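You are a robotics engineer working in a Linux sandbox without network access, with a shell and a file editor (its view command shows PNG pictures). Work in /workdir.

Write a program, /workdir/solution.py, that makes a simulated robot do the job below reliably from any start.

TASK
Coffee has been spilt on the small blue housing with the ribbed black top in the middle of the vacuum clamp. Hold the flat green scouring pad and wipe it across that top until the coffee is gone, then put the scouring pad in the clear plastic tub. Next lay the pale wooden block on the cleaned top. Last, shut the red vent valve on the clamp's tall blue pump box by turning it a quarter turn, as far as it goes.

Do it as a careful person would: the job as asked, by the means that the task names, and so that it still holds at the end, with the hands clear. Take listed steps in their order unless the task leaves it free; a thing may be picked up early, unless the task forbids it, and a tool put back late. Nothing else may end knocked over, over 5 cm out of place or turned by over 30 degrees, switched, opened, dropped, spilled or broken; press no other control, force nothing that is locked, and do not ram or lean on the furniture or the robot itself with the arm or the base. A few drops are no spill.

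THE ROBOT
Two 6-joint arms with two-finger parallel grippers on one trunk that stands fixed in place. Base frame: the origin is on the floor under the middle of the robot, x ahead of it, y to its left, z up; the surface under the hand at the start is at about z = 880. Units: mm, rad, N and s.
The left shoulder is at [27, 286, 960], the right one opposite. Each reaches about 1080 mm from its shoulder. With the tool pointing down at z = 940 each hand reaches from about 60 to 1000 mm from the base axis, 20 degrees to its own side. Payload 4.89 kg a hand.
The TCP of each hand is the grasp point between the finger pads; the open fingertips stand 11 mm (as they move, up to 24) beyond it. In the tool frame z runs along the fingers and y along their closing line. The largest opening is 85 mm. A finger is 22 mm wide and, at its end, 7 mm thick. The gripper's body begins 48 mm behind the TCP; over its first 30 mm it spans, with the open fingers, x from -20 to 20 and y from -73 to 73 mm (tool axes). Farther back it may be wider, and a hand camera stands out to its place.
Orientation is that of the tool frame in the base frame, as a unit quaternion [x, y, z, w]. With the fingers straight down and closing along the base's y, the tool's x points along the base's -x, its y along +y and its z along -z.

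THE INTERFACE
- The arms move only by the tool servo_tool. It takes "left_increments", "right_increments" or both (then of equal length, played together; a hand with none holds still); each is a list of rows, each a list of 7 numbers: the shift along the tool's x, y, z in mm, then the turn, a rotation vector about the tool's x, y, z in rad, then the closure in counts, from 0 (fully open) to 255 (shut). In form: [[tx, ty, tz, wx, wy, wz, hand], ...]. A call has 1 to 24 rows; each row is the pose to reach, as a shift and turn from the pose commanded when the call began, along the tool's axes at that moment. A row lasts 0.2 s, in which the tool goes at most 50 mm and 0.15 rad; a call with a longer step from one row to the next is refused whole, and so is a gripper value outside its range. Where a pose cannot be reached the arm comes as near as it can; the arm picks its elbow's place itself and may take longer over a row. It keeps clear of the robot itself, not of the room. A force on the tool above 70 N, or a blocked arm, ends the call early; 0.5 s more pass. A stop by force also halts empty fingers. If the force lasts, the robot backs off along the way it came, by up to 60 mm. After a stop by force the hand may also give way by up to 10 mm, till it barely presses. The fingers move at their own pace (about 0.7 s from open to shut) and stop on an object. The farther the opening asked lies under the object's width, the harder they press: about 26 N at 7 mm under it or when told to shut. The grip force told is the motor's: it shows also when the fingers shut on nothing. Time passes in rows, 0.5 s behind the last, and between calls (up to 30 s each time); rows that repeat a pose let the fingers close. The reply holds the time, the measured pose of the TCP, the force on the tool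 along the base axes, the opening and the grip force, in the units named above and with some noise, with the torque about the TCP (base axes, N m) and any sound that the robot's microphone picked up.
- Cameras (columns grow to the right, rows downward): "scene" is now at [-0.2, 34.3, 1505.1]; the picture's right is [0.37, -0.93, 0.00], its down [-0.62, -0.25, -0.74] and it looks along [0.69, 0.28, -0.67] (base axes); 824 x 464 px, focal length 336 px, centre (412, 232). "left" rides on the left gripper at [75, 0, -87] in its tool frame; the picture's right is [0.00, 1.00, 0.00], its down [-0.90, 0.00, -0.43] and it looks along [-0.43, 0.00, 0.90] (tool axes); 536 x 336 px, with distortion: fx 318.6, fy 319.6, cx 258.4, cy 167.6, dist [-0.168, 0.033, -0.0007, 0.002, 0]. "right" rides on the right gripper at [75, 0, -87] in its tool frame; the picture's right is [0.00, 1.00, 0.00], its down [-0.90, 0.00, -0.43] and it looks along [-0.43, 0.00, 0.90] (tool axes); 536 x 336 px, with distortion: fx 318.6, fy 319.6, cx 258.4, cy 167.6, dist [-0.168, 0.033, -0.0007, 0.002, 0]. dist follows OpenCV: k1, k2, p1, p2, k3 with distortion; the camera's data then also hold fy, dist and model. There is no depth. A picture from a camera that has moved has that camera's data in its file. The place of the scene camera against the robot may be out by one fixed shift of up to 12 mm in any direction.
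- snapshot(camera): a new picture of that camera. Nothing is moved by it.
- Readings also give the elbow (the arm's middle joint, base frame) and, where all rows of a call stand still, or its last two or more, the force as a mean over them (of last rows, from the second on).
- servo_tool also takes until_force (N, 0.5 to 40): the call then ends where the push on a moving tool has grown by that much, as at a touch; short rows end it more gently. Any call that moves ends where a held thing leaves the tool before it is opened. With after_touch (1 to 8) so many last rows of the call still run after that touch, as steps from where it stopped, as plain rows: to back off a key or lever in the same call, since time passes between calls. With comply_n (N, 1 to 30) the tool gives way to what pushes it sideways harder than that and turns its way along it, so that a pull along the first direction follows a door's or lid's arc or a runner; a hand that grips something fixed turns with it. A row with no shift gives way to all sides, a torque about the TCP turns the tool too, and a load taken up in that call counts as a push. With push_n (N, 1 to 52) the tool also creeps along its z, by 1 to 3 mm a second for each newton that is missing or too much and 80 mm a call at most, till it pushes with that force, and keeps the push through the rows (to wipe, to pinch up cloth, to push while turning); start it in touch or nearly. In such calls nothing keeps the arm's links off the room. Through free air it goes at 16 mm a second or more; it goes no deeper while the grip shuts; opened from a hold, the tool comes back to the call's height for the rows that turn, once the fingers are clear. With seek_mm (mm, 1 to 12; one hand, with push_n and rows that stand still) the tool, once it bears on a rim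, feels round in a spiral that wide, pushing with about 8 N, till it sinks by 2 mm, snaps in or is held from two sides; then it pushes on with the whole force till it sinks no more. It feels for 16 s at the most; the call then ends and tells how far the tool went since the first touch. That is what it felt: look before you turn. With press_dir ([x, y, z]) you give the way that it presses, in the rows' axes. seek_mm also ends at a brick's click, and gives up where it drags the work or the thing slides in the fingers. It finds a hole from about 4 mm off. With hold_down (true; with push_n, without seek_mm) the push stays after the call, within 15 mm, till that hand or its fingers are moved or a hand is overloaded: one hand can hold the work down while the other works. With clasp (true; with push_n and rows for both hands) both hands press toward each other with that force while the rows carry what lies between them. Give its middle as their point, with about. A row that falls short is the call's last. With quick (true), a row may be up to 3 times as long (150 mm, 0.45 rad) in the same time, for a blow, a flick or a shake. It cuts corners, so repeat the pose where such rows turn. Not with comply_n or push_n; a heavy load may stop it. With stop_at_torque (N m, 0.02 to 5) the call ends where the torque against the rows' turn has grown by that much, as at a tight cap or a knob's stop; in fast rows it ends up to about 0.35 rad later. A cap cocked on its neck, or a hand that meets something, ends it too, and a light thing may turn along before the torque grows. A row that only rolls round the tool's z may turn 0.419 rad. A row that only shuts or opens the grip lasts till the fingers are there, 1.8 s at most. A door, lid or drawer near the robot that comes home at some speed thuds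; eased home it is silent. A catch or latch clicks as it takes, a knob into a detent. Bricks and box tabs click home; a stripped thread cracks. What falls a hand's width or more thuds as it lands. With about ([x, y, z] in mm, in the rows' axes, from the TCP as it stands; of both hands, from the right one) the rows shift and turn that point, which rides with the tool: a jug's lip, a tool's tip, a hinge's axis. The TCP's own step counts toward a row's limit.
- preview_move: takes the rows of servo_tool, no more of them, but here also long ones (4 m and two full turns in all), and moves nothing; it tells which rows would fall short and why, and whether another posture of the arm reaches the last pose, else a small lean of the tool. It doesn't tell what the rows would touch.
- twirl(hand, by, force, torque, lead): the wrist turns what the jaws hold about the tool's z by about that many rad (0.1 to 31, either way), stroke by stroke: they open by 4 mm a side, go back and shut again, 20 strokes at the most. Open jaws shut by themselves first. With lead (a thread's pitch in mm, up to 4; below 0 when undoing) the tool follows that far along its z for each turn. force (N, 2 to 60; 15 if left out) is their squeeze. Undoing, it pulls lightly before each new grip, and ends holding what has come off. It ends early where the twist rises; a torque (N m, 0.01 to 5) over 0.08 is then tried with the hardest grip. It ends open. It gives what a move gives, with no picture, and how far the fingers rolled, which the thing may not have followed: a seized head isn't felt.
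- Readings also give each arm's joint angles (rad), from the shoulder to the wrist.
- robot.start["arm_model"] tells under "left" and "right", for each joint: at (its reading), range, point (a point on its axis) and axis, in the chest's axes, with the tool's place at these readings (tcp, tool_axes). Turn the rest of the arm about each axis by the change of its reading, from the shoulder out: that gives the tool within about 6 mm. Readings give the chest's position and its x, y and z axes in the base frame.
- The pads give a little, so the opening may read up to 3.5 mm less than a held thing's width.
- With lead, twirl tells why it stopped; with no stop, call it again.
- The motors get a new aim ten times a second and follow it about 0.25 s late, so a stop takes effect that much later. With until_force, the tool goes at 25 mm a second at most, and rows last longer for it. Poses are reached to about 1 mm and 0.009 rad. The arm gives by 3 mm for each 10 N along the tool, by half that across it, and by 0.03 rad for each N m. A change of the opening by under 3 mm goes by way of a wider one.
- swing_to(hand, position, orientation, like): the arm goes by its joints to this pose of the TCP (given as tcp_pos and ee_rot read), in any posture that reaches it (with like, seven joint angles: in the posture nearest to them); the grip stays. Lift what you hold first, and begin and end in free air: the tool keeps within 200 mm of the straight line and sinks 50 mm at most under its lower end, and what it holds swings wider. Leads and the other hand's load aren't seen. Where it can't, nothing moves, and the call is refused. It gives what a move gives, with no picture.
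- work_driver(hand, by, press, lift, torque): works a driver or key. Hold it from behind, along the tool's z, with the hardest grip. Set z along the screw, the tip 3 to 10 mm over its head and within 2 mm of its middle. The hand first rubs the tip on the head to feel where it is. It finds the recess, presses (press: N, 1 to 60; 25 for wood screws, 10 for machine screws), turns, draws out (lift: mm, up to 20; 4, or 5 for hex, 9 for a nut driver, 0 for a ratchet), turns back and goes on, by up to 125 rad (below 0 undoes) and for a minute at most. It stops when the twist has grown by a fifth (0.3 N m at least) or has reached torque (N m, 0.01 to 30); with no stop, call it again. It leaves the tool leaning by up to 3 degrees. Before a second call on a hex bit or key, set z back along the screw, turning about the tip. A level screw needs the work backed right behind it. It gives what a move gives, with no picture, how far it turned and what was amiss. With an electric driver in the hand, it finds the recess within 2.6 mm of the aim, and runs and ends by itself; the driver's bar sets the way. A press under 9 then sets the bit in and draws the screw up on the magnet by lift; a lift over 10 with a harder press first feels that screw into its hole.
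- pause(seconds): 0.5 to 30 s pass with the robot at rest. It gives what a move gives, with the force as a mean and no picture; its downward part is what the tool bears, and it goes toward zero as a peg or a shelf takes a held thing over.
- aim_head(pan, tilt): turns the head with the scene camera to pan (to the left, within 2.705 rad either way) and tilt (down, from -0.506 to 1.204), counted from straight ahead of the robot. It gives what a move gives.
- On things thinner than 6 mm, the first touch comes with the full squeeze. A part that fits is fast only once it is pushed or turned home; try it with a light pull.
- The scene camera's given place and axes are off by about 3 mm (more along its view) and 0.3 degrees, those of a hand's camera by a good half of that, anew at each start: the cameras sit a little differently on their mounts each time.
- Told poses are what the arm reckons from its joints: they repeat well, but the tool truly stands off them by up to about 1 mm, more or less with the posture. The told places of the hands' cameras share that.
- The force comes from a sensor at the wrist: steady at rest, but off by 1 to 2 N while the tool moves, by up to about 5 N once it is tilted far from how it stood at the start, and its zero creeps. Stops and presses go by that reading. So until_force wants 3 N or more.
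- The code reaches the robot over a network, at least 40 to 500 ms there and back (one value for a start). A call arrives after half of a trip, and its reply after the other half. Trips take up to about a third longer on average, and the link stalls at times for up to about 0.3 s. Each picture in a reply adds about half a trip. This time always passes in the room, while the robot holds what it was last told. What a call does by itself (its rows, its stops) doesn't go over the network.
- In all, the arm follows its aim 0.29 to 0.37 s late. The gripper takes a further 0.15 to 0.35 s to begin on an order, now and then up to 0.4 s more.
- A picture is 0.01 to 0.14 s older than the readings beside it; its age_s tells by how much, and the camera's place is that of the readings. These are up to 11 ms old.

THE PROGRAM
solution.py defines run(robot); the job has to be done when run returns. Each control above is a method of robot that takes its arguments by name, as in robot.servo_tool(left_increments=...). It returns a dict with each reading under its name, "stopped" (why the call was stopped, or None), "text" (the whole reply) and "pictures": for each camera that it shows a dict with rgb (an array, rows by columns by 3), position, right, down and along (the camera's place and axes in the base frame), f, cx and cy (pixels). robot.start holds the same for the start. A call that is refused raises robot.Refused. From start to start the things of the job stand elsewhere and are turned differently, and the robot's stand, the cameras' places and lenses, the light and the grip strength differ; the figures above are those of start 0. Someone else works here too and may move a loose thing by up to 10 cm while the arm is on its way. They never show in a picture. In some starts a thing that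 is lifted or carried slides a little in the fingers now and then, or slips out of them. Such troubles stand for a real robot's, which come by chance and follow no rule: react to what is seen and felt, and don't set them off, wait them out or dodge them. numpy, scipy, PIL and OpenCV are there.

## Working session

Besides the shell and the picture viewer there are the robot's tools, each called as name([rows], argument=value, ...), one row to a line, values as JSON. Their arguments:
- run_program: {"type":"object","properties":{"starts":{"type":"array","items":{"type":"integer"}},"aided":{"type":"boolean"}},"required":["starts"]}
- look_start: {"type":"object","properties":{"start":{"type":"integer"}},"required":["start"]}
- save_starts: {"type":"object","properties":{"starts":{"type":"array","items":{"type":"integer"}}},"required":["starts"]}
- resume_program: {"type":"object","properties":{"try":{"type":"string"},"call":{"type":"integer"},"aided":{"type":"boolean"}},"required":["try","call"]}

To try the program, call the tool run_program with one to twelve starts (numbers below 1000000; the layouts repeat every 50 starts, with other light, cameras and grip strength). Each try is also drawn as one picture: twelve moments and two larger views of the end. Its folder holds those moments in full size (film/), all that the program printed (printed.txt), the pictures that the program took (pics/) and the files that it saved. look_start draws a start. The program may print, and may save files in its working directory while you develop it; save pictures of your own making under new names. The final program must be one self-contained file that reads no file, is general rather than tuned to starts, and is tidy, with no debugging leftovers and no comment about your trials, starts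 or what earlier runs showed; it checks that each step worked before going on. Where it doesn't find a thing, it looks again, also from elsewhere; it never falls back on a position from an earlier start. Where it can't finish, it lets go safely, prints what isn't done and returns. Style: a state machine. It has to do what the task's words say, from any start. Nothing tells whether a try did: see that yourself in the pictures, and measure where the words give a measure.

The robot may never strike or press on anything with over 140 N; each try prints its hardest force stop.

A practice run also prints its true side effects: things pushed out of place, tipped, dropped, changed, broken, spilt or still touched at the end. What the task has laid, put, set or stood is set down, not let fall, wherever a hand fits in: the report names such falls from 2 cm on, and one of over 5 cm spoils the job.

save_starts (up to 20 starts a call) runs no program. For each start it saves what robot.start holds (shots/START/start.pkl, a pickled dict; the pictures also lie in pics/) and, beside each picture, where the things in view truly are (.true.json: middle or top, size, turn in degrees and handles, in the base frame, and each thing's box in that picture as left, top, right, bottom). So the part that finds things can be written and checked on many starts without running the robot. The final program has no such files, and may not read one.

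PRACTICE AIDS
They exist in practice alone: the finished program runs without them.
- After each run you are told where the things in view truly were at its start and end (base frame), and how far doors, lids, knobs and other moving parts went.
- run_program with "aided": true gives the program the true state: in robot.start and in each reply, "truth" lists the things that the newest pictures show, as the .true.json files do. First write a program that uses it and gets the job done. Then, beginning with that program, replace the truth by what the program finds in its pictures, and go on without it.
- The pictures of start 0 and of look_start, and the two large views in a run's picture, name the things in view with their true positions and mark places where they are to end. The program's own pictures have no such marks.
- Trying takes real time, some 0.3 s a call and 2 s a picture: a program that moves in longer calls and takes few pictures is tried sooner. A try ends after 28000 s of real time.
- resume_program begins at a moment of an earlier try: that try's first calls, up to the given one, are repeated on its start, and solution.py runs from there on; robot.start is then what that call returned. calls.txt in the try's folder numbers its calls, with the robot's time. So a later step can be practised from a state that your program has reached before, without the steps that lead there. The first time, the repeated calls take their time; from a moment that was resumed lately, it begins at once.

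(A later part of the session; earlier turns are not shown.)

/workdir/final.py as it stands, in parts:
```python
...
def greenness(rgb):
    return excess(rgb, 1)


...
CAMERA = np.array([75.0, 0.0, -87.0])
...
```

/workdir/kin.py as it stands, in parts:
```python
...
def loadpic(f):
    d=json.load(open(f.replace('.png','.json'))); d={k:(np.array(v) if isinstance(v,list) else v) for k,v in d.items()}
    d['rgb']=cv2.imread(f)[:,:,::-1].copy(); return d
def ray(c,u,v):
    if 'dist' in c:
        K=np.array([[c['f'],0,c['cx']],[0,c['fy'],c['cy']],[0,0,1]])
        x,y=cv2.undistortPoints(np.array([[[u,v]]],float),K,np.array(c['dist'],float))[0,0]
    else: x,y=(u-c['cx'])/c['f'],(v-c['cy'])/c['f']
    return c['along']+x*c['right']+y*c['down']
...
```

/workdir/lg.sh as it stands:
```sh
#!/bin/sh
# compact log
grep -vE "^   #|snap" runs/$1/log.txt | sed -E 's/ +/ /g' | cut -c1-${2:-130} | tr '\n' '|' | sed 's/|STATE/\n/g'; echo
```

run_program(starts=[200,201,202,203,204,205,206,207,208,209])

```text
start 200: the program ran to its end; ended at 312 s after 132 calls; force stops 0; side effects: none; picture: runs/039_start200/film.png
truly, at the start (base frame, mm): scouring pad middle [460.0, 170.0, 885.0], turned 171.0 degrees; plastic drip tub middle [365.0, 391.0, 905.0], turned -28.0 degrees; pine offcut middle [774.0, 148.0, 898.0], turned -127.0 degrees; vacuum clamp pod top [508.0, -160.0, 965.0], turned -90.0 degrees; vacuum clamp vent valve middle [773.0, -210.0, 1061.0], turned to 90.0 degrees (shut 0.0, open 90.0); vacuum clamp switch middle [333.0, -80.0, 916.0], slid to 0.0 (shut 0.0, open 14.0)
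truly, at the end (base frame, mm): scouring pad middle [356.0, 399.0, 913.0], turned 156.0 degrees; plastic drip tub middle [367.0, 397.0, 905.0], turned -27.0 degrees; pine offcut middle [509.0, -160.0, 983.0], turned 0.0 degrees; vacuum clamp pod top [508.0, -160.0, 965.0], turned -90.0 degrees; vacuum clamp vent valve middle [773.0, -210.0, 1061.0], turned to -0.0 degrees (shut 0.0, open 90.0); bare fibreboard door middle [508.0, -674.0, 925.0], turned -88.0 degrees; bare fibreboard door middle [508.0, -672.0, 907.0], turned -89.0 degrees; bare fibreboard door middle [508.0, -670.0, 889.0], turned -90.0 degrees
truly, parts that move: vacuum clamp vent valve turns from 0 (shut) to 90 (open) degrees: 90 at the start, 0 to 90 on the way, -0 at the end; vacuum clamp switch slides from 0 (shut) to 14 (open) mm: 0 at the start, 0 to 0 on the way, 0 at the end; cabinet hinge arm turns from 0 (shut) to 100 (open) degrees: -0 at the start, -0 to -0 on the way, -0 at the end; cabinet hinge arm turns from 0 (shut) to 100 (open) degrees: -0 at the start, -0 to -0 on the way, -0 at the end; cabinet hinge arm turns from 0 (shut) to 100 (open) degrees: -0 at the start, -0 to -0 on the way, -0 at the end; cabinet hinge arm turns from 0 (shut) to 100 (open) degrees: -0 at the start, -0 to -0 on the way, -0 at the end; cabinet hinge arm turns from 0 (shut) to 100 (open) degrees: -0 at the start, -0 to -0 on the way, -0 at the end; cabinet hinge arm turns from 0 (shut) to 100 (open) degrees: -0 at the start, -0 to -0 on the way, -0 at the end
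The job is done.

start 201: the program ran to its end; ended at 308 s after 136 calls; force stops 0; side effects: none; picture: runs/039_start201/film.png
truly, at the start (base frame, mm): scouring pad middle [389.0, 108.0, 885.0], turned -176.0 degrees; plastic drip tub middle [525.0, 329.0, 905.0], turned 31.0 degrees; pine offcut middle [755.0, 115.0, 898.0], turned -13.0 degrees; vacuum clamp pod top [558.0, -210.0, 965.0], turned -90.0 degrees; vacuum clamp vent valve middle [823.0, -260.0, 1061.0], turned to 90.0 degrees (shut 0.0, open 90.0); vacuum clamp switch middle [383.0, -130.0, 916.0], slid to 0.0 (shut 0.0, open 14.0)
truly, at the end (base frame, mm): scouring pad middle [512.0, 319.0, 913.0], turned -148.0 degrees; plastic drip tub middle [526.0, 329.0, 905.0], turned 31.0 degrees; pine offcut middle [559.0, -209.0, 983.0], turned 0.0 degrees; vacuum clamp pod top [558.0, -210.0, 965.0], turned -90.0 degrees; vacuum clamp vent valve middle [823.0, -260.0, 1061.0], turned to 0.0 degrees (shut 0.0, open 90.0); bare fibreboard door middle [558.0, -724.0, 925.0], turned -88.0 degrees
truly, parts that move: vacuum clamp vent valve turns from 0 (shut) to 90 (open) degrees: 90 at the start, -0 to 90 on the way, 0 at the end; vacuum clamp switch slides from 0 (shut) to 14 (open) mm: 0 at the start, 0 to 0 on the way, 0 at the end; cabinet hinge arm turns from 0 (shut) to 100 (open) degrees: -0 at the start, -0 to -0 on the way, -0 at the end; cabinet hinge arm turns from 0 (shut) to 100 (open) degrees: -0 at the start, -0 to -0 on the way, -0 at the end; cabinet hinge arm turns from 0 (shut) to 100 (open) degrees: -0 at the start, -0 to -0 on the way, -0 at the end; cabinet hinge arm turns from 0 (shut) to 100 (open) degrees: -0 at the start, -0 to -0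 on the way, -0 at the end; cabinet hinge arm turns from 0 (shut) to 100 (open) degrees: -0 at the start, -0 to -0 on the way, -0 at the end; cabinet hinge arm turns from 0 (shut) to 100 (open) degrees: -0 at the start, -0 to -0 on the way, -0 at the end
The job is done.

start 202: the program ran to its end; ended at 291 s after 132 calls; force stops 0; side effects: none; picture: runs/039_start202/film.png
truly, at the start (base frame, mm): scouring pad middle [542.0, 144.0, 885.0], turned 103.0 degrees; plastic drip tub middle [565.0, 362.0, 905.0], turned 84.0 degrees; pine offcut middle [845.0, 88.0, 898.0], turned -158.0 degrees; vacuum clamp pod top [508.0, -160.0, 965.0], turned -90.0 degrees; vacuum clamp vent valve middle [773.0, -210.0, 1061.0], turned to 90.0 degrees (shut 0.0, open 90.0); vacuum clamp switch middle [333.0, -80.0, 916.0], slid to 0.0 (shut 0.0, open 14.0)
truly, at the end (base frame, mm): scouring pad middle [565.0, 352.0, 912.0], turned 80.0 degrees; plastic drip tub middle [570.0, 361.0, 905.0], turned 83.0 degrees; pine offcut middle [510.0, -159.0, 983.0], turned 180.0 degrees; vacuum clamp pod top [508.0, -160.0, 965.0], turned -90.0 degrees; vacuum clamp vent valve middle [773.0, -210.0, 1061.0], turned to -0.0 degrees (shut 0.0, open 90.0); bare fibreboard door middle [508.0, -674.0, 925.0], turned -88.0 degrees; bare fibreboard door middle [508.0, -672.0, 907.0], turned -89.0 degrees; bare fibreboard door middle [508.0, -670.0, 889.0], turned -90.0 degrees
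truly, parts that move: vacuum clamp vent valve turns from 0 (shut) to 90 (open) degrees: 90 at the start, -0 to 90 on the way, -0 at the end; vacuum clamp switch slides from 0 (shut) to 14 (open) mm: 0 at the start, 0 to 0 on the way, 0 at the end; cabinet hinge arm turns from 0 (shut) to 100 (open) degrees: -0 at the start, -0 to -0 on the way, -0 at the end; cabinet hinge arm turns from 0 (shut) to 100 (open) degrees: -0 at the start, -0 to -0 on the way, -0 at the end; cabinet hinge arm turns from 0 (shut) to 100 (open) degrees: -0 at the start, -0 to -0 on the way, -0 at the end; cabinet hinge arm turns from 0 (shut) to 100 (open) degrees: -0 at the start, -0 to -0 on the way, -0 at the end; cabinet hinge arm turns from 0 (shut) to 100 (open) degrees: -0 at the start, -0 to -0 on the way, -0 at the end; cabinet hinge arm turns from 0 (shut) to 100 (open) degrees: -0 at the start, -0 to -0 on the way, -0 at the end
The job is done.

start 203: the program ran to its end; ended at 299 s after 142 calls; force stops 0; side effects: none; picture: runs/039_start203/film.png
truly, at the start (base frame, mm): scouring pad middle [398.0, 178.0, 885.0], turned 24.0 degrees; plastic drip tub middle [607.0, 329.0, 905.0], turned -167.0 degrees; pine offcut middle [759.0, 52.0, 898.0], turned -3.0 degrees; vacuum clamp pod top [558.0, -210.0, 965.0], turned -90.0 degrees; vacuum clamp vent valve middle [823.0, -260.0, 1061.0], turned to 90.0 degrees (shut 0.0, open 90.0); vacuum clamp switch middle [383.0, -130.0, 916.0], slid to 0.0 (shut 0.0, open 14.0)
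truly, at the end (base frame, mm): scouring pad middle [592.0, 324.0, 914.0], turned 13.0 degrees; plastic drip tub middle [611.0, 329.0, 905.0], turned -168.0 degrees; pine offcut middle [556.0, -210.0, 983.0], turned 0.0 degrees; vacuum clamp pod top [558.0, -210.0, 965.0], turned -90.0 degrees; vacuum clamp vent valve middle [823.0, -260.0, 1061.0], turned to 0.1 degrees (shut 0.0, open 90.0); bare fibreboard door middle [558.0, -724.0, 925.0], turned -88.0 degrees
truly, parts that move: vacuum clamp vent valve turns from 0 (shut) to 90 (open) degrees: 90 at the start, -0 to 90 on the way, 0.1 at the end; vacuum clamp switch slides from 0 (shut) to 14 (open) mm: 0 at the start, 0 to 0 on the way, 0 at the end; cabinet hinge arm turns from 0 (shut) to 100 (open) degrees: -0 at the start, -0 to -0 on the way, -0 at the end; cabinet hinge arm turns from 0 (shut) to 100 (open) degrees: -0 at the start, -0 to -0 on the way, -0 at the end; cabinet hinge arm turns from 0 (shut) to 100 (open) degrees: -0 at the start, -0 to -0 on the way, -0 at the end; cabinet hinge arm turns from 0 (shut) to 100 (open) degrees: -0 at the start, -0 to -0 on the way, -0 at the end; cabinet hinge arm turns from 0 (shut) to 100 (open) degrees: -0 at the start, -0 to -0 on the way, -0 at the end; cabinet hinge arm turns from 0 (shut) to 100 (open) degrees: -0 at the start, -0 to -0 on the way, -0 at the end
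lay_block: it slipped out of the left hand
The job is done.

start 204: the program ran to its end; ended at 312 s after 157 calls; force stops 0; side effects: none; picture: runs/039_start204/film.png
truly, at the start (base frame, mm): scouring pad middle [320.0, 163.0, 885.0], turned 90.0 degrees; plastic drip tub middle [572.0, 186.0, 905.0], turned 155.0 degrees; pine offcut middle [417.0, 50.0, 898.0], turned 87.0 degrees; vacuum clamp pod top [508.0, -260.0, 965.0], turned -90.0 degrees; vacuum clamp vent valve middle [773.0, -310.0, 1061.0], turned to 90.0 degrees (shut 0.0, open 90.0); vacuum clamp switch middle [333.0, -180.0, 916.0], slid to 0.0 (shut 0.0, open 14.0)
truly, at the end (base frame, mm): scouring pad middle [565.0, 191.0, 912.0], turned 160.0 degrees; plastic drip tub middle [574.0, 190.0, 905.0], turned 157.0 degrees; pine offcut middle [508.0, -262.0, 983.0], turned 180.0 degrees; vacuum clamp pod top [508.0, -260.0, 965.0], turned -90.0 degrees; vacuum clamp vent valve middle [773.0, -310.0, 1061.0], turned to -0.0 degrees (shut 0.0, open 90.0)
truly, parts that move: vacuum clamp vent valve turns from 0 (shut) to 90 (open) degrees: 90 at the start, -0 to 90 on the way, -0 at the end; vacuum clamp switch slides from 0 (shut) to 14 (open) mm: 0 at the start, 0 to 0 on the way, 0 at the end; cabinet hinge arm turns from 0 (shut) to 100 (open) degrees: -0 at the start, -0 to -0 on the way, -0 at the end; cabinet hinge arm turns from 0 (shut) to 100 (open) degrees: -0 at the start, -0 to -0 on the way, -0 at the end; cabinet hinge arm turns from 0 (shut) to 100 (open) degrees: -0 at the start, -0 to -0 on the way, -0 at the end; cabinet hinge arm turns from 0 (shut) to 100 (open) degrees: -0 at the start, -0 to -0 on the way, -0 at the end; cabinet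 hinge arm turns from 0 (shut) to 100 (open) degrees: -0 at the start, -0 to -0 on the way, -0 at the end; cabinet hinge arm turns from 0 (shut) to 100 (open) degrees: -0 at the start, -0 to -0 on the way, -0 at the end
The job is done.

start 205: the program ran to its end; ended at 322 s after 166 calls; force stops 0; side effects: none; picture: runs/039_start205/film.png
truly, at the start (base frame, mm): scouring pad middle [432.0, 87.0, 885.0], turned 103.0 degrees; plastic drip tub middle [507.0, 293.0, 905.0], turned 179.0 degrees; pine offcut middle [796.0, 58.0, 898.0], turned 94.0 degrees; vacuum clamp pod top [508.0, -160.0, 965.0], turned -90.0 degrees; vacuum clamp vent valve middle [773.0, -210.0, 1061.0], turned to 90.0 degrees (shut 0.0, open 90.0); vacuum clamp switch middle [333.0, -80.0, 916.0], slid to 0.0 (shut 0.0, open 14.0)
truly, at the end (base frame, mm): scouring pad middle [496.0, 293.0, 912.0], turned -177.0 degrees; plastic drip tub middle [507.0, 296.0, 905.0], turned -180.0 degrees; pine offcut middle [508.0, -160.0, 983.0], turned 180.0 degrees; vacuum clamp pod top [508.0, -160.0, 965.0], turned -90.0 degrees; vacuum clamp vent valve middle [773.0, -210.0, 1061.0], turned to -0.0 degrees (shut 0.0, open 90.0); bare fibreboard door middle [508.0, -674.0, 925.0], turned -88.0 degrees; bare fibreboard door middle [508.0, -672.0, 907.0], turned -89.0 degrees; bare fibreboard door middle [508.0, -670.0, 889.0], turned -90.0 degrees
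truly, parts that move: vacuum clamp vent valve turns from 0 (shut) to 90 (open) degrees: 90 at the start, -0 to 90 on the way, -0 at the end; vacuum clamp switch slides from 0 (shut) to 14 (open) mm: 0 at the start, 0 to 0 on the way, 0 at the end; cabinet hinge arm turns from 0 (shut) to 100 (open) degrees: -0 at the start, -0 to -0 on the way, -0 at the end; cabinet hinge arm turns from 0 (shut) to 100 (open) degrees: -0 at the start, -0 to -0 on the way, -0 at the end; cabinet hinge arm turns from 0 (shut) to 100 (open) degrees: -0 at the start, -0 to -0 on the way, -0 at the end; cabinet hinge arm turns from 0 (shut) to 100 (open) degrees: -0 at the start, -0 to -0 on the way, -0 at the end; cabinet hinge arm turns from 0 (shut) to 100 (open) degrees: -0 at the start, -0 to -0 on the way, -0 at the end; cabinet hinge arm turns from 0 (shut) to 100 (open) degrees: -0 at the start, -0 to -0 on the way, -0 at the end
lay_block: it slipped out of the left hand
lay_block: it slipped out of the left hand
lay_block: it slipped out of the left hand
The job is done.

start 206: the program ran to its end; ended at 318 s after 151 calls; force stops 0; side effects: none; picture: runs/039_start206/film.png
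truly, at the start (base frame, mm): scouring pad middle [318.0, 317.0, 885.0], turned -63.0 degrees; plastic drip tub middle [543.0, 349.0, 905.0], turned 180.0 degrees; pine offcut middle [516.0, 96.0, 898.0], turned 143.0 degrees; vacuum clamp pod top [458.0, -160.0, 965.0], turned -90.0 degrees; vacuum clamp vent valve middle [723.0, -210.0, 1061.0], turned to 90.0 degrees (shut 0.0, open 90.0); vacuum clamp switch middle [283.0, -80.0, 916.0], slid to 0.0 (shut 0.0, open 14.0); cabinet hinge arm middle [712.0, 349.0, 904.0], turned to -0.0 degrees (shut 0.0, open 100.0); cabinet hinge middle [711.0, 384.0, 891.0], turned -90.0 degrees; cabinet hinge arm middle [712.0, 450.0, 904.0], turned to -0.0 degrees (shut 0.0, open 100.0); screw box middle [798.0, 590.0, 1367.0], turned -93.0 degrees; cabinet hinge arm middle [783.0, 351.0, 904.0], turned to -0.0 degrees (shut 0.0, open 100.0); cabinet hinge middle [711.0, 485.0, 891.0], turned -89.0 degrees; cabinet hinge middle [783.0, 386.0, 891.0], turned -91.0 degrees; cabinet hinge arm middle [784.0, 450.0, 904.0], turned to -0.0 degrees (shut 0.0, open 100.0); cabinet hinge arm middle [712.0, 550.0, 904.0], turned to -0.0 degrees (shut 0.0, open 100.0)
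truly, at the end (base frame, mm): scouring pad middle [553.0, 349.0, 912.0], turned -4.0 degrees; plastic drip tub middle [543.0, 352.0, 905.0], turned 179.0 degrees; pine offcut middle [458.0, -161.0, 983.0], turned 180.0 degrees; vacuum clamp pod top [458.0, -160.0, 965.0], turned -90.0 degrees; vacuum clamp vent valve middle [723.0, -210.0, 1061.0], turned to 0.0 degrees (shut 0.0, open 90.0); bare fibreboard door middle [458.0, -674.0, 925.0], turned -88.0 degrees; bare fibreboard door middle [458.0, -672.0, 907.0], turned -89.0 degrees; bare fibreboard door middle [458.0, -670.0, 889.0], turned -90.0 degrees; cabinet hinge arm middle [712.0, 349.0, 904.0], turned to -0.0 degrees (shut 0.0, open 100.0)
truly, parts that move: vacuum clamp vent valve turns from 0 (shut) to 90 (open) degrees: 90 at the start, -0 to 90 on the way, 0 at the end; vacuum clamp switch slides from 0 (shut) to 14 (open) mm: 0 at the start, 0 to 0 on the way, 0 at the end; cabinet hinge arm turns from 0 (shut) to 100 (open) degrees: -0 at the start, -0 to -0 on the way, -0 at the end; cabinet hinge arm turns from 0 (shut) to 100 (open) degrees: -0 at the start, -0 to -0 on the way, -0 at the end; cabinet hinge arm turns from 0 (shut) to 100 (open) degrees: -0 at the start, -0 to -0 on the way, -0 at the end; cabinet hinge arm turns from 0 (shut) to 100 (open) degrees: -0 at the start, -0 to -0 on the way, -0 at the end; cabinet hinge arm turns from 0 (shut) to 100 (open) degrees: -0 at the start, -0 to -0 on the way, -0 at the end; cabinet hinge arm turns from 0 (shut) to 100 (open) degrees: -0 at the start, -0 to -0 on the way, -0 at the end
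The job is done.

start 207: the program ran to its end; ended at 433 s after 206 calls; force stops 0; side effects: none; picture: runs/039_start207/film.png
truly, at the start (base frame, mm): scouring pad middle [353.0, 15.0, 885.0], turned -141.0 degrees; plastic drip tub middle [450.0, 387.0, 905.0], turned 166.0 degrees; pine offcut middle [365.0, 223.0, 898.0], turned 153.0 degrees; vacuum clamp pod top [458.0, -210.0, 965.0], turned -90.0 degrees; vacuum clamp vent valve middle [723.0, -260.0, 1061.0], turned to 90.0 degrees (shut 0.0, open 90.0); vacuum clamp switch middle [283.0, -130.0, 916.0], slid to 0.0 (shut 0.0, open 14.0)
truly, at the end (base frame, mm): scouring pad middle [708.0, 146.0, 955.0], turned 0.0 degrees; plastic drip tub middle [449.0, 393.0, 905.0], turned 163.0 degrees; pine offcut middle [365.0, 224.0, 898.0], turned 152.0 degrees; vacuum clamp pod top [458.0, -210.0, 965.0], turned -90.0 degrees; vacuum clamp vent valve middle [723.0, -260.0, 1061.0], turned to 90.0 degrees (shut 0.0, open 90.0); bare fibreboard door middle [458.0, -724.0, 925.0], turned -88.0 degrees; bare fibreboard door middle [458.0, -722.0, 907.0], turned -89.0 degrees; cabinet hinge arm middle [712.0, 299.0, 904.0], turned to -0.0 degrees (shut 0.0, open 100.0); cabinet hinge arm middle [712.0, 400.0, 904.0], turned to -0.0 degrees (shut 0.0, open 100.0); bare fibreboard door middle [458.0, -720.0, 889.0], turned -90.0 degrees
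truly, parts that move: vacuum clamp vent valve turns from 0 (shut) to 90 (open) degrees: 90 at the start, 90 to 90 on the way, 90 at the end; vacuum clamp switch slides from 0 (shut) to 14 (open) mm: 0 at the start, 0 to 0 on the way, 0 at the end; cabinet hinge arm turns from 0 (shut) to 100 (open) degrees: -0 at the start, -0 to -0 on the way, -0 at the end; cabinet hinge arm turns from 0 (shut) to 100 (open) degrees: -0 at the start, -0 to -0 on the way, -0 at the end; cabinet hinge arm turns from 0 (shut) to 100 (open) degrees: -0 at the start, -0 to -0 on the way, -0 at the end; cabinet hinge arm turns from 0 (shut) to 100 (open) degrees: -0 at the start, -0 to -0 on the way, -0 at the end; cabinet hinge arm turns from 0 (shut) to 100 (open) degrees: -0 at the start, -0 to -0 on the way, -0 at the end; cabinet hinge arm turns from 0 (shut) to 100 (open) degrees: -0 at the start, -0 to -0 on the way, -0 at the end
wipe: it slipped out of the left hand
stow_pad: the pad caught on the tub's wall
stow_pad: the pad caught on the tub's wall
stow_pad: the pad caught on the tub's wall
stow_pad: the pad caught on the tub's wall
Not done: putting the pad in the tub, laying the block on the top, shutting the vent valve

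start 208: the program ran to its end; ended at 322 s after 152 calls; force stops 0; side effects: none; picture: runs/039_start208/film.png
truly, at the start (base frame, mm): scouring pad middle [394.0, 156.0, 885.0], turned 57.0 degrees; plastic drip tub middle [645.0, 320.0, 905.0], turned 178.0 degrees; pine offcut middle [550.0, 66.0, 898.0], turned 65.0 degrees; vacuum clamp pod top [558.0, -160.0, 965.0], turned -90.0 degrees; vacuum clamp vent valve middle [823.0, -210.0, 1061.0], turned to 90.0 degrees (shut 0.0, open 90.0); vacuum clamp switch middle [383.0, -80.0, 916.0], slid to 0.0 (shut 0.0, open 14.0)
truly, at the end (base frame, mm): scouring pad middle [632.0, 319.0, 913.0], turned -2.0 degrees; plastic drip tub middle [647.0, 319.0, 905.0], turned 178.0 degrees; pine offcut middle [559.0, -159.0, 983.0], turned 180.0 degrees; vacuum clamp pod top [558.0, -160.0, 965.0], turned -90.0 degrees; vacuum clamp vent valve middle [823.0, -210.0, 1061.0], turned to 0.0 degrees (shut 0.0, open 90.0); bare fibreboard door middle [558.0, -674.0, 925.0], turned -88.0 degrees; bare fibreboard door middle [558.0, -672.0, 907.0], turned -89.0 degrees
truly, parts that move: vacuum clamp vent valve turns from 0 (shut) to 90 (open) degrees: 90 at the start, -0 to 90 on the way, 0 at the end; vacuum clamp switch slides from 0 (shut) to 14 (open) mm: 0 at the start, 0 to 0 on the way, 0 at the end; cabinet hinge arm turns from 0 (shut) to 100 (open) degrees: -0 at the start, -0 to -0 on the way, -0 at the end; cabinet hinge arm turns from 0 (shut) to 100 (open) degrees: -0 at the start, -0 to -0 on the way, -0 at the end; cabinet hinge arm turns from 0 (shut) to 100 (open) degrees: -0 at the start, -0 to -0 on the way, -0 at the end; cabinet hinge arm turns from 0 (shut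) to 100 (open) degrees: -0 at the start, -0 to -0 on the way, -0 at the end; cabinet hinge arm turns from 0 (shut) to 100 (open) degrees: -0 at the start, -0 to -0 on the way, -0 at the end; cabinet hinge arm turns from 0 (shut) to 100 (open) degrees: -0 at the start, -0 to -0 on the way, -0 at the end
The job is done.

start 209: the program ran to its end; ended at 354 s after 149 calls; force stops 0; side effects: none; picture: runs/039_start209/film.png
truly, at the start (base frame, mm): scouring pad middle [419.0, 343.0, 885.0], turned 83.0 degrees; plastic drip tub middle [669.0, 131.0, 905.0], turned 177.0 degrees; pine offcut middle [517.0, 88.0, 898.0], turned -84.0 degrees; vacuum clamp pod top [508.0, -210.0, 965.0], turned -90.0 degrees; vacuum clamp vent valve middle [773.0, -260.0, 1061.0], turned to 90.0 degrees (shut 0.0, open 90.0); vacuum clamp switch middle [333.0, -130.0, 916.0], slid to 0.0 (shut 0.0, open 14.0)
truly, at the end (base frame, mm): scouring pad middle [676.0, 132.0, 912.0], turned 173.0 degrees; plastic drip tub middle [670.0, 136.0, 905.0], turned 176.0 degrees; pine offcut middle [510.0, -209.0, 983.0], turned 0.0 degrees; vacuum clamp pod top [508.0, -210.0, 965.0], turned -90.0 degrees; vacuum clamp vent valve middle [773.0, -260.0, 1061.0], turned to -0.0 degrees (shut 0.0, open 90.0); bare fibreboard door middle [508.0, -724.0, 925.0], turned -88.0 degrees; bare fibreboard door middle [508.0, -722.0, 907.0], turned -89.0 degrees
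truly, parts that move: vacuum clamp vent valve turns from 0 (shut) to 90 (open) degrees: 90 at the start, -0 to 90 on the way, -0 at the end; vacuum clamp switch slides from 0 (shut) to 14 (open) mm: 0 at the start, 0 to 0 on the way, 0 at the end; cabinet hinge arm turns from 0 (shut) to 100 (open) degrees: -0 at the start, -0 to -0 on the way, -0 at the end; cabinet hinge arm turns from 0 (shut) to 100 (open) degrees: -0 at the start, -0 to -0 on the way, -0 at the end; cabinet hinge arm turns from 0 (shut) to 100 (open) degrees: -0 at the start, -0 to -0 on the way, -0 at the end; cabinet hinge arm turns from 0 (shut) to 100 (open) degrees: -0 at the start, -0 to -0 on the way, -0 at the end; cabinet hinge arm turns from 0 (shut) to 100 (open) degrees: -0 at the start, -0 to -0 on the way, -0 at the end; cabinet hinge arm turns from 0 (shut) to 100 (open) degrees: -0 at the start, -0 to -0 on the way, -0 at the end
The job is done.
```

```bash
cd /workdir && ./lg.sh 039_start207 | cut -c1-420; sed -n '/STATE stow_pad/,$p' runs/039_start207/log.txt | head -60 | cut -c1-200
```

```text
STATE survey #0 t0.0| locate ribbed top (452.6,-210.4,965.0) 0.4 q0.72 | locate tub (459.4,390.8,930.0) 166.5 q0.97 | locate block (374.6,224.2,916.0) 153.7 q0.85 | locate ribbed top (458.1,-208.0,965.0) -0.1 q1.00 | locate ribbed top (458.7,-210.6,965.0) -0.2 q1.00 
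 map_bench #10 t18.4| locate tub (448.7,389.1,930.0) 165.9 q1.00 | locate tub (450.8,388.1,930.0) 166.0 q1.00 | bench_edge 226.82408593206475| locate block (364.6,224.1,916.0) 153.3 q1.00 
 find_pad #23 t39.0| loose_pad (352.0,15.7,887.9) -140.5 tilt 0 ctr [352. 16. 883.] TRUE 
 slide_pad #26 t42.5| plan_push face 129 d50 shift 155.0| locate tub (459.4,390.9,930.0) 166.4 q0.97 | locate block (374.7,224.0,916.0) 153.5 q0.80 | pad_lies_at True| locate tub None | locate block None | pad_lies_at True
 find_pad #36 t65.5| loose_pad (251.3,137.6,889.3) -140.9 tilt 1 ctr [251. 138. 885.] TRUE 
 take_pad #39 t68.3| pad_lies_at True| HELD d75 [ 1. 4.5 53.3] turn 0.2 cam [-0.7 1.3 3. ] [-1.1 0.5 -1.2]
 wipe #50 t96.5|SETBACK Dropped it slipped out of the left hand
 find_neighbours #51 t101.8| locate block (365.2,224.8,916.0) 152.5 q1.00 | locate tub (449.5,388.0,930.0) 166.0 q1.00 
 find_pad #58 t114.6| loose_pad (420.2,-54.9,896.0) 155.8 tilt 6 ctr [420. -55. 891.] TRUE 
 nudge_pad #61 t120.0
 find_neighbours #66 t135.1| locate block (364.9,224.7,916.0) 152.6 q1.00 | locate tub (449.6,388.2,930.0) 165.9 q1.00 
 find_pad #72 t142.3| loose_pad (360.3,-29.0,894.5) 155.0 tilt 5 ctr [360. -29. 890.] TRUE 
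 nudge_pad #75 t147.4
 find_neighbours #80 t164.2| locate block (365.0,225.1,916.0) 152.5 q1.00 | locate tub (449.0,388.4,930.0) 166.0 q1.00 
 find_pad #86 t171.5| loose_pad (368.0,-9.7,886.0) 162.3 tilt 4 ctr [368. -9. 882.] TRUE | loose_pad (365.7,-9.3,889.2) 162.1 tilt 2 ctr [366. -9. 885.] TRUE 
 slide_pad #92 t178.8| plan_push None| plan_push None
 nudge_pad #92 t178.8
 find_neighbours #97 t197.5| locate block (365.0,225.2,916.0) 152.4 q1.00 | locate tub (449.2,388.2,930.0) 166.0 q1.00 
 find_pad #103 t204.9| loose_pad (298.7,12.7,889.1) 162.6 tilt 2 ctr [299. 13. 885.] TRUE 
 slide_pad #106 t210.2| plan_push face 162 d75 shift 40.0| locate tub (459.4,390.8,930.0) 166.4 q1.00 | locate block None | pad_lies_at True
 find_pad #113 t226.2| loose_pad (258.3,25.0,888.8) 162.9 tilt 1 ctr [258. 25. 884.] TRUE 
 take_pad #116 t229.1| pad_lies_at True| HELD d75 [ 0.2 4.5 52.7] turn -0.1 cam [-0.7 1.3 3. ] [-1.1 0.5 -1.2]
 wipe #127 t259.1| locate pad (458.1,-73.4,1058.1) 88.7 q0.93 | HELD d75 [ 0.1 4.5 58.1] turn -0.6 cam [-0.7 1.3 3. ] [-1.1 0.5 -1.2]
 check_top #155 t335.4| locate pad (457.6,-74.5,1056.6) -90.6 q0.88 | HELD d75 [-0.1 4.5 65.4] turn -1.1 cam [-0.7 1.3 3. ] [-1.1 0.5 -1.2]| coffee_area 0
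 stow_pad #157 t336.9| still_at tub True q0.88 [ 0.8 -0.6 0. ]| locate tub None | locate block (375.2,225.0,916.0) 152.9 q0.87 |SETBACK Setback the pad caught on the tub's wall
 find_tub #167 t362.4| locate tub (448.6,389.9,930.0) 165.4 q0.94 
 stow_pad #170 t365.3| still_at tub True q0.88 [ 1. -0.7 0. ]| locate tub None | locate block (375.1,225.1,916.0) 153.0 q0.87 |SETBACK Setback the pad caught on the tub's wall
 find_tub #178 t378.7| locate tub (448.5,393.3,930.0) 163.8 q0.94 
 stow_pad #181 t381.7| still_at tub True q0.88 [ 0.8 -0.4 0. ]| locate tub (458.6,397.4,930.0) -14.1 q0.78 | locate block (375.2,225.1,916.0) 152.9 q0.88 |SETBACK Setback the pad caught on the tub's wall
 find_tub #187 t392.2| locate tub (448.5,393.8,930.0) 163.6 q0.94 
 stow_pad #190 t395.1| still_at tub True q0.88 [ 0.5 -0.6 0. ]| locate tub None | locate block (375.2,225.0,916.0) 152.9 q0.89 |SETBACK Setback the pad caught on the tub's wall
 find_tub #196 t405.2| locate tub (448.4,394.1,930.0) 163.5 q0.94 
 give_up #199 t408.1
 clear_hands #204 t424.8|
STATE stow_pad #157 t336.9
   #159 t343.7 l n24  [470.5, 101.5, 1105.0] F [1.7, 0.6, -1.4] w 4.5  
   #160 t349.5 l n24  [480.4, 286.6, 1107.3] F [1.7, 0.0, 0.7] w 4.5  
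   #161 t352.9 l n12  [496.7, 378.4, 1111.1] F [1.3, 0.3, 2.0] w 4.5  
  #162 snap left pad  blk  tub 
  still_at tub True q0.88 [ 0.8 -0.6  0. ]
   #163 t357.0 l n13 {'until_force': 4} [495.6, 378.6, 1046.9] F [2.6, -0.2, 3.8] w 4.5  
  #164 snap scene pad  blk  tub 
  locate tub None  
  locate block (375.2,225.0,916.0) 152.9 q0.87 
   #165 t358.9 l n24 {'until_force': 3} [495.2, 379.2, 1046.1] F [1.0, 0.4, 4.1] w 4.5 row 3 (left hand): the force on the tool changed by as much as w 
   #166 t360.5 l n23 {'until_force': 5} [494.5, 379.2, 1044.8] F [0.9, 0.6, 4.4] w 4.5 row 4 (left hand): the force on the tool changed by as much as w 
SETBACK Setback the pad caught on the tub's wall
   #167 t362.4 l n4  [493.9, 378.9, 1079.9] F [2.5, 0.3, 1.5] w 4.5  
STATE find_tub #167 t362.4
   #169 t365.3 l n8  [450.1, 432.9, 1108.3] F [0.4, 0.1, -1.7] w 4.5  
  #170 snap left pad  blk  tub 
  locate tub (448.6,389.9,930.0) 165.4 q0.94 
STATE stow_pad #170 t365.3
   #172 t368.9 l n8  [494.9, 380.1, 1111.7] F [1.2, 1.2, 2.7] w 4.5  
  #173 snap left pad  blk  tub 
  still_at tub True q0.88 [ 1.  -0.7  0. ]
   #174 t373.2 l n14 {'until_force': 4} [495.1, 379.9, 1046.8] F [2.2, 0.2, 4.4] w 4.5  
  #175 snap scene pad  blk  tub 
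  locate tub None  
  locate block (375.1,225.1,916.0) 153.0 q0.87 
   #176 t375.3 l n24 {'until_force': 3} [494.5, 380.0, 1045.6] F [1.1, 0.7, 4.5] w 4.5 row 3 (left hand): the force on the tool changed by as much as w 
   #177 t376.9 l n23 {'until_force': 5} [494.1, 380.6, 1044.9] F [1.0, 0.6, 4.9] w 4.5 row 4 (left hand): the force on the tool changed by as much as w 
SETBACK Setback the pad caught on the tub's wall
   #178 t378.7 l n4  [493.3, 380.4, 1079.1] F [1.5, 0.4, 2.3] w 4.5  
STATE find_tub #178 t378.7
   #180 t381.7 l n8  [449.2, 434.9, 1109.0] F [0.9, 0.1, -1.8] w 4.5  
  #181 snap left pad  blk  tub 
  locate tub (448.5,393.3,930.0) 163.8 q0.94 
STATE stow_pad #181 t381.7
   #183 t385.1 l n8  [494.8, 381.3, 1111.2] F [1.3, 0.6, 2.2] w 4.5  
  #184 snap left pad  blk  tub 
  still_at tub True q0.88 [ 0.8 -0.4  0. ]
   #185 t389.8 l n14 {'until_force': 4} [495.4, 382.2, 1047.3] F [1.2, 0.5, 4.0] w 4.5 row 14 (left hand): the force on the tool changed by as much as  
  #186 snap scene pad  blk  tub 
  locate tub (458.6,397.4,930.0) -14.1 q0.78 
  locate block (375.2,225.1,916.0) 152.9 q0.88 
SETBACK Setback the pad caught on the tub's wall
   #187 t392.2 l n4  [495.7, 382.3, 1080.7] F [2.0, 0.0, 2.0] w 4.5  
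STATE find_tub #187 t392.2
   #189 t395.1 l n8  [448.3, 438.1, 1108.7] F [0.6, 0.1, -1.6] w 4.5  
  #190 snap left pad  blk  tub 
  locate tub (448.5,393.8,930.0) 163.6 q0.94 
STATE stow_pad #190 t395.1
   #192 t398.6 l n8  [494.9, 381.9, 1111.4] F [1.3, 1.3, 2.0] w 4.5  
  #193 snap left pad  blk  tub 
  still_at tub True q0.88 [ 0.5 -0.6  0. ]
   #194 t403.0 l n14 {'until_force': 4} [494.7, 382.6, 1051.3] F [1.4, 0.1, 2.9] w 4.5 row 14 (left hand): the force on the tool changed by as much as  
  #195 snap scene pad  blk  tub 
  locate tub None  
  locate block (375.2,225.0,916.0) 152.9 q0.89 
SETBACK Setback the pad caught on the tub's wall
   #196 t405.2 l n3  [494.6, 382.7, 1081.4] F [1.8, 0.1, 1.6] w 4.5  
STATE find_tub #196 t405.2
   #198 t408.1 l n8  [449.2, 438.1, 1107.9] F [1.3, 0.3, -2.1] w 4.5  
```

View /workdir/runs/039_start207/film.png

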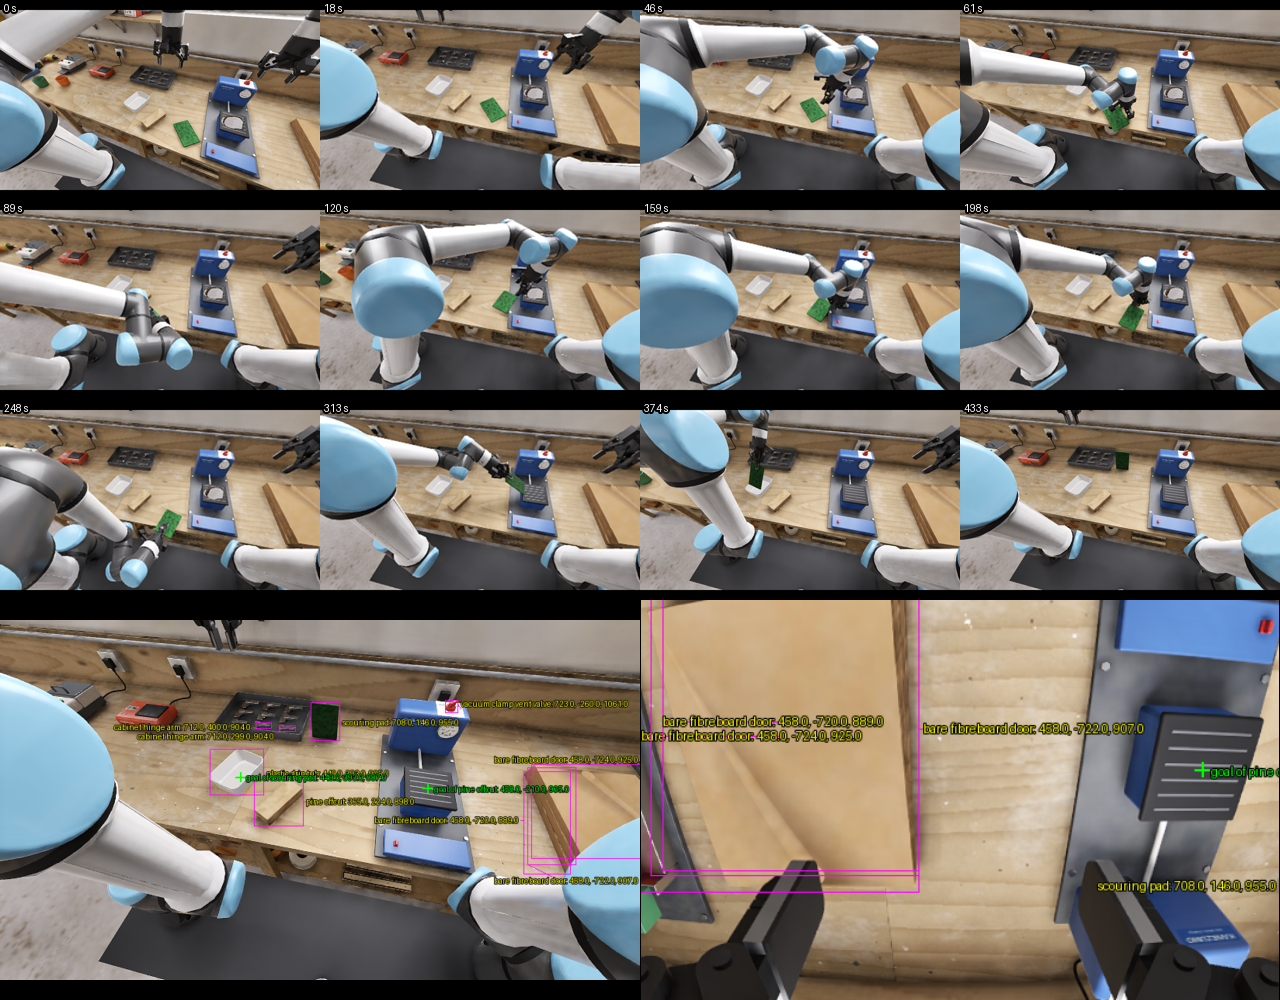

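```bash
cd /workdir && ls runs/039_start207/pics/*.png | tail -22 | xargs -n1 basename | tr '\n' ' '; cat kin.py | head -40; cat runs/039_start207/pics/$(ls runs/039_start207/pics | grep left.json | tail -1)
```

```text
115_left.png 125_left.png 128_left.png 132_left.png 136_scene.png 137_left.png 142_left.png 147_left.png 158_right.png 190_right.png 196_left.png 198_scene.png 204_left.png 207_left.png 209_scene.png 215_left.png 218_left.png 220_scene.png 224_left.png 227_left.png 229_scene.png 233_left.png import numpy as np, pickle, json, cv2
from scipy.spatial.transform import Rotation as Rot
M=pickle.load(open('/workdir/shots/0/start.pkl','rb'))['arm_model']
CH=np.array([0,0,960.])
def fk(h,q):
    m=M[h]; R=np.eye(3); t=np.zeros(3); pts=[];axs=[]
    for i in range(7):
        a=np.array(m['axis'][i]);p=np.array(m['point'][i])
        pts.append(R@p+t+CH);axs.append(R@a)
        if i==2: continue
        Q=Rot.from_rotvec(a/np.linalg.norm(a)*(q[i]-m['at'][i])).as_matrix()
        t=R@(p-Q@p)+t; R=R@Q
    return R@np.array(m['tcp'])+t+CH, R@np.array(m['tool_axes']).T, np.array(pts), np.array(axs)
def ik(h,p,R,q0,it=60):
    q=np.array(q0,float)
    for _ in range(it):
        P,Q,pts,axs=fk(h,q)
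        e=np.r_[(p-P)/300,Rot.from_matrix(R@Q.T).as_rotvec()]
        if np.linalg.norm(e)<1e-4: return q
        J=np.vstack([np.cross(axs,P-pts).T/300,axs.T])
        dq=J.T@np.linalg.solve(J@J.T+1e-4*np.eye(6),e)
        q+=dq*min(1,0.4/np.abs(dq).max())
    return None
def loadpic(f):
    d=json.load(open(f.replace('.png','.json'))); d={k:(np.array(v) if isinstance(v,list) else v) for k,v in d.items()}
    d['rgb']=cv2.imread(f)[:,:,::-1].copy(); return d
def ray(c,u,v):
    if 'dist' in c:
        K=np.array([[c['f'],0,c['cx']],[0,c['fy'],c['cy']],[0,0,1]])
        x,y=cv2.undistortPoints(np.array([[[u,v]]],float),K,np.array(c['dist'],float))[0,0]
    else: x,y=(u-c['cx'])/c['f'],(v-c['cy'])/c['f']
    return c['along']+x*c['right']+y*c['down']
def hit(c,u,v,z):
    d=ray(c,u,v); return c['position']+d*(z-c['position'][2])/d[2]
{"position": [448.1, 394.5, 1213.5], "right": [-1.0, 0.002, -0.0027], "down": [0.0017, 0.9913, 0.132], "along": [0.0029, 0.132, -0.9913], "f": 318.6, "cx": 258.4, "cy": 167.6, "fy": 319.6, "dist": [-0.168, 0.033, -0.0007, 0.002, 0], "model": "radial", "age_s": 0.035}
```

```bash
cd /workdir && python3 -c "
from PIL import Image
fs=['158_right','190_right','196_left','204_left','207_left']
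im=Image.new('RGB',(1608,672))
for k,f in enumerate(fs):
    a=Image.open(f'runs/039_start207/pics/{f}.png'); im.paste(a,((k%3)*536,(k//3)*336))
a=Image.open('runs/039_start207/pics/220_scene.png').crop((170,70,438,238)).resize((536,336),Image.BICUBIC); im.paste(a,(1072,336))
im.save('pics/m.png')"
```

```text
(no output)
```

View /workdir/pics/m.png

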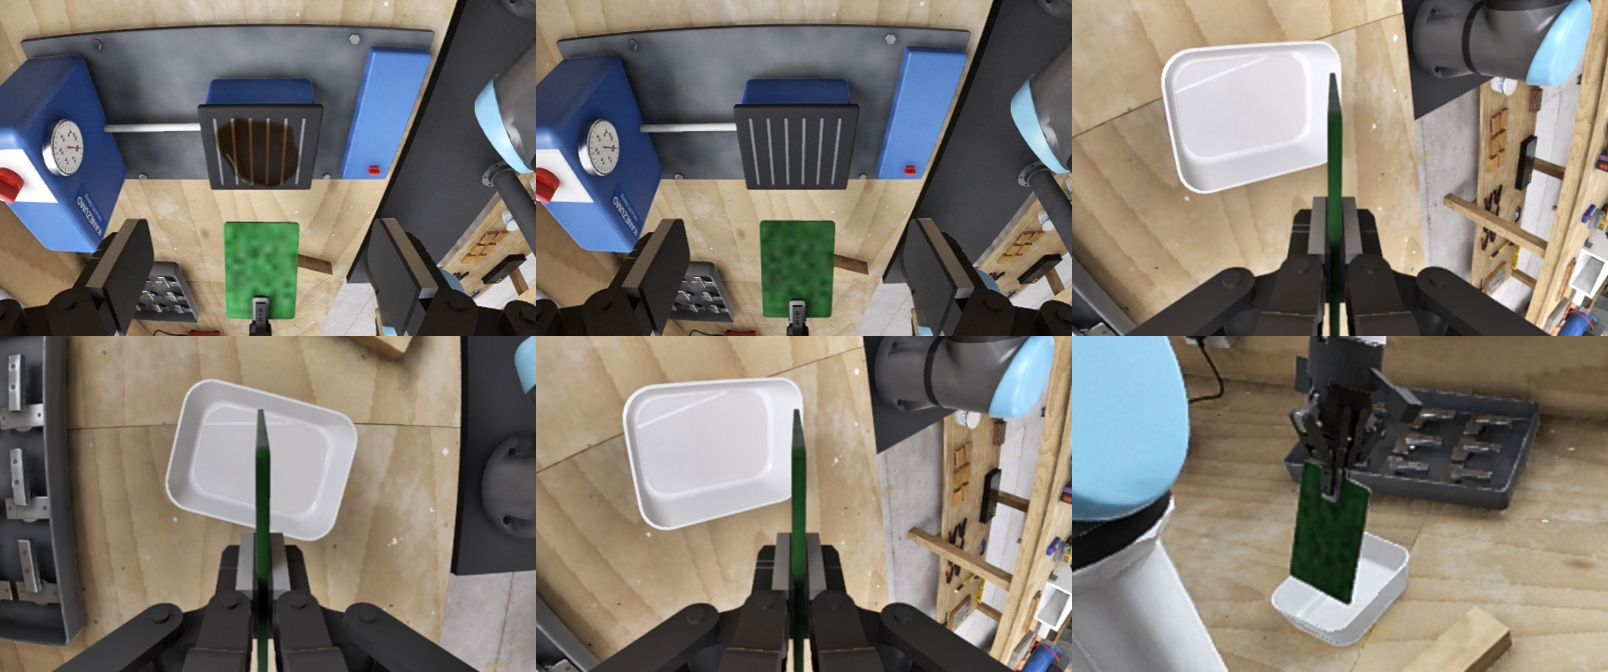

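```bash
cd /workdir && cat > t19.py <<'EOF'
from final import *
from kin import loadpic
import glob,re
def tip_row(rgb):
    g=greenness(rgb.astype(np.float32))[:200,240:285]
    m=(g>0.06).sum(1)>=2
    return int(np.argmax(m)) if m.any() else None
for d in sorted(glob.glob('runs/03[0-9]_*')):
    try: L=open(d+'/log.txt').read().split('\n')
    except: continue
    fs=sorted(f for f in glob.glob(d+'/pics/*left.png') if '/000_' not in f); k=-1; held=None; st=''
    for l in L:
        if l.startswith('STATE'): st=l.split()[1]
        m=re.search(r'HELD d(\d+) \[(.*?)\] turn (\S+) cam \[(.*?)\]',l)
        if m: held=(int(m[1]),np.array(m[2].split(),float),float(m[3]),np.array(m[4].split(),float))
        if 'snap left' in l:
            k+=1
            if st=='stow_pad':
                c=loadpic(fs[k]); r=tip_row(c['rgb'])
                K=np.array([[c['f'],0,c['cx']],[0,c['fy'],c['cy']],[0,0,1]])
                y=cv2.undistortPoints(np.array([[[c['cx'],r-0.5]]],float),K,np.array(c['dist'],float))[0,0,1]
                dep,p,t,ce=held; w=125-dep; t=np.radians(t)
                a=np.arcsin(0.43); ray=np.array([-np.sin(a)-y*np.cos(a),np.cos(a)-y*np.sin(a)])
                cz=p[2]+(dep-4)*np.cos(t)-w*np.sin(t); cx=p[0]+(dep-4)*np.sin(t)+w*np.cos(t)
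                o=CAMERA-ce
                x=o[0]+ray[0]/ray[1]*(cz-o[2])
                print(d[5:],fs[k][-12:-9],dep,'row',r,'dx %.1f'%(x-cx),'bite %.0f'%(24-p[2]+dep), c['f'])
EOF
python3 t19.py
```

```text
030_start100 089 50 row 104 dx -14.6 bite 36 318.6
030_start103 079 75 row 130 dx -49.7 bite 38 318.6
030_start104 117 50 row 30 dx -5.3 bite 38 318.6
030_start105 136 50 row 30 dx -3.8 bite 38 318.6
030_start106 109 50 row 21 dx 2.5 bite 39 318.6
030_start106 122 50 row 21 dx 2.5 bite 39 318.6
030_start108 081 75 row 109 dx -37.5 bite 24 318.6
030_start110 083 50 row 33 dx -3.4 bite 39 318.6
030_start111 094 50 row 66 dx -16.6 bite 32 318.6
030_start112 103 50 row 27 dx -1.1 bite 38 318.6
030_start113 088 50 row 86 dx -17.9 bite 35 318.6
030_start114 087 75 row 140 dx -37.8 bite 40 318.6
030_start115 082 50 row 85 dx -10.9 bite 37 318.6
032_start113 183 75 row 130 dx -42.0 bite 46 318.6
032_start118 083 75 row 121 dx -41.6 bite 39 318.6
032_start119 086 75 row 116 dx -36.2 bite 39 318.6
032_start122 100 50 row 20 dx 0.6 bite 36 318.6
032_start125 094 75 row 119 dx -50.2 bite 40 318.6
032_start129 080 75 row 128 dx -48.0 bite 37 318.6
032_start131 086 75 row 128 dx -41.6 bite 38 318.6
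032_start132 122 75 row 111 dx -39.4 bite 36 318.6
033_start116 083 50 row 31 dx -2.8 bite 32 318.6
033_start117 096 50 row 12 dx 5.0 bite 44 318.6
033_start120 081 50 row 56 dx -9.3 bite 41 318.6
033_start121 088 50 row 26 dx -2.7 bite 38 318.6
033_start123 150 50 row 12 dx 4.0 bite 38 318.6
033_start124 100 50 row 23 dx -1.0 bite 37 318.6
033_start126 226 75 row 126 dx -45.4 bite 46 318.6
033_start128 090 50 row 106 dx -18.5 bite 36 318.6
033_start130 102 75 row 114 dx -39.0 bite 36 318.6
033_start139 101 75 row 117 dx -39.5 bite 39 318.6
033_start163 089 50 row 87 dx -15.2 bite 35 318.6
033_start179 082 75 row 132 dx -47.8 bite 44 318.6
037_start161 107 50 row 72 dx -9.8 bite 35 318.6
037_start162 126 50 row 13 dx 3.7 bite 38 318.6
037_start176 130 50 row 20 dx 0.9 bite 37 318.6
037_start90 117 50 row 39 dx -6.9 bite 38 318.6
037_start95 115 50 row 2 dx 7.9 bite 41 318.6
037_start97 107 75 row 112 dx -37.4 bite 32 318.6
039_start200 110 50 row 108 dx -19.1 bite 34 318.6
039_start201 102 75 row 121 dx -42.1 bite 36 318.6
039_start202 108 50 row 15 dx 1.6 bite 29 318.6
039_start203 102 75 row 110 dx -32.7 bite 34 318.6
039_start204 133 50 row 36 dx -3.5 bite 39 318.6
039_start205 106 50 row 28 dx -0.3 bite 39 318.6
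039_start206 132 50 row 24 dx -0.5 bite 40 318.6
039_start207 196 75 row 111 dx -35.0 bite 34 318.6
039_start207 207 75 row 110 dx -34.2 bite 34 318.6
039_start207 218 75 row 110 dx -34.2 bite 34 318.6
039_start207 227 75 row 107 dx -32.0 bite 34 318.6
039_start208 120 75 row 122 dx -42.6 bite 28 318.6
039_start209 129 50 row 36 dx -4.7 bite 44 318.6
```

```bash
cd /workdir && python3 t19.py > t19.txt; python3 - <<'EOF'
from PIL import Image,ImageDraw
L=[l.split() for l in open('/workdir/t19.txt')]
L=[l for l in L if l[2]=='75'][:20][::1][-13:]+[l for l in L if l[2]=='50'][-13:]
im=Image.new('RGB',(13*120,2*480))
for k,l in enumerate(L):
    a=Image.open(f'/workdir/runs/{l[0]}/pics/{l[1]}_left.png').crop((240,0,280,160)).resize((120,480),Image.BICUBIC)
    ImageDraw.Draw(a).text((2,2),l[0][-3:],fill='red'); im.paste(a,((k%13)*120,(k//13)*480))
im.save('/workdir/pics/m.png')
EOF
```

```text
(no output)
```

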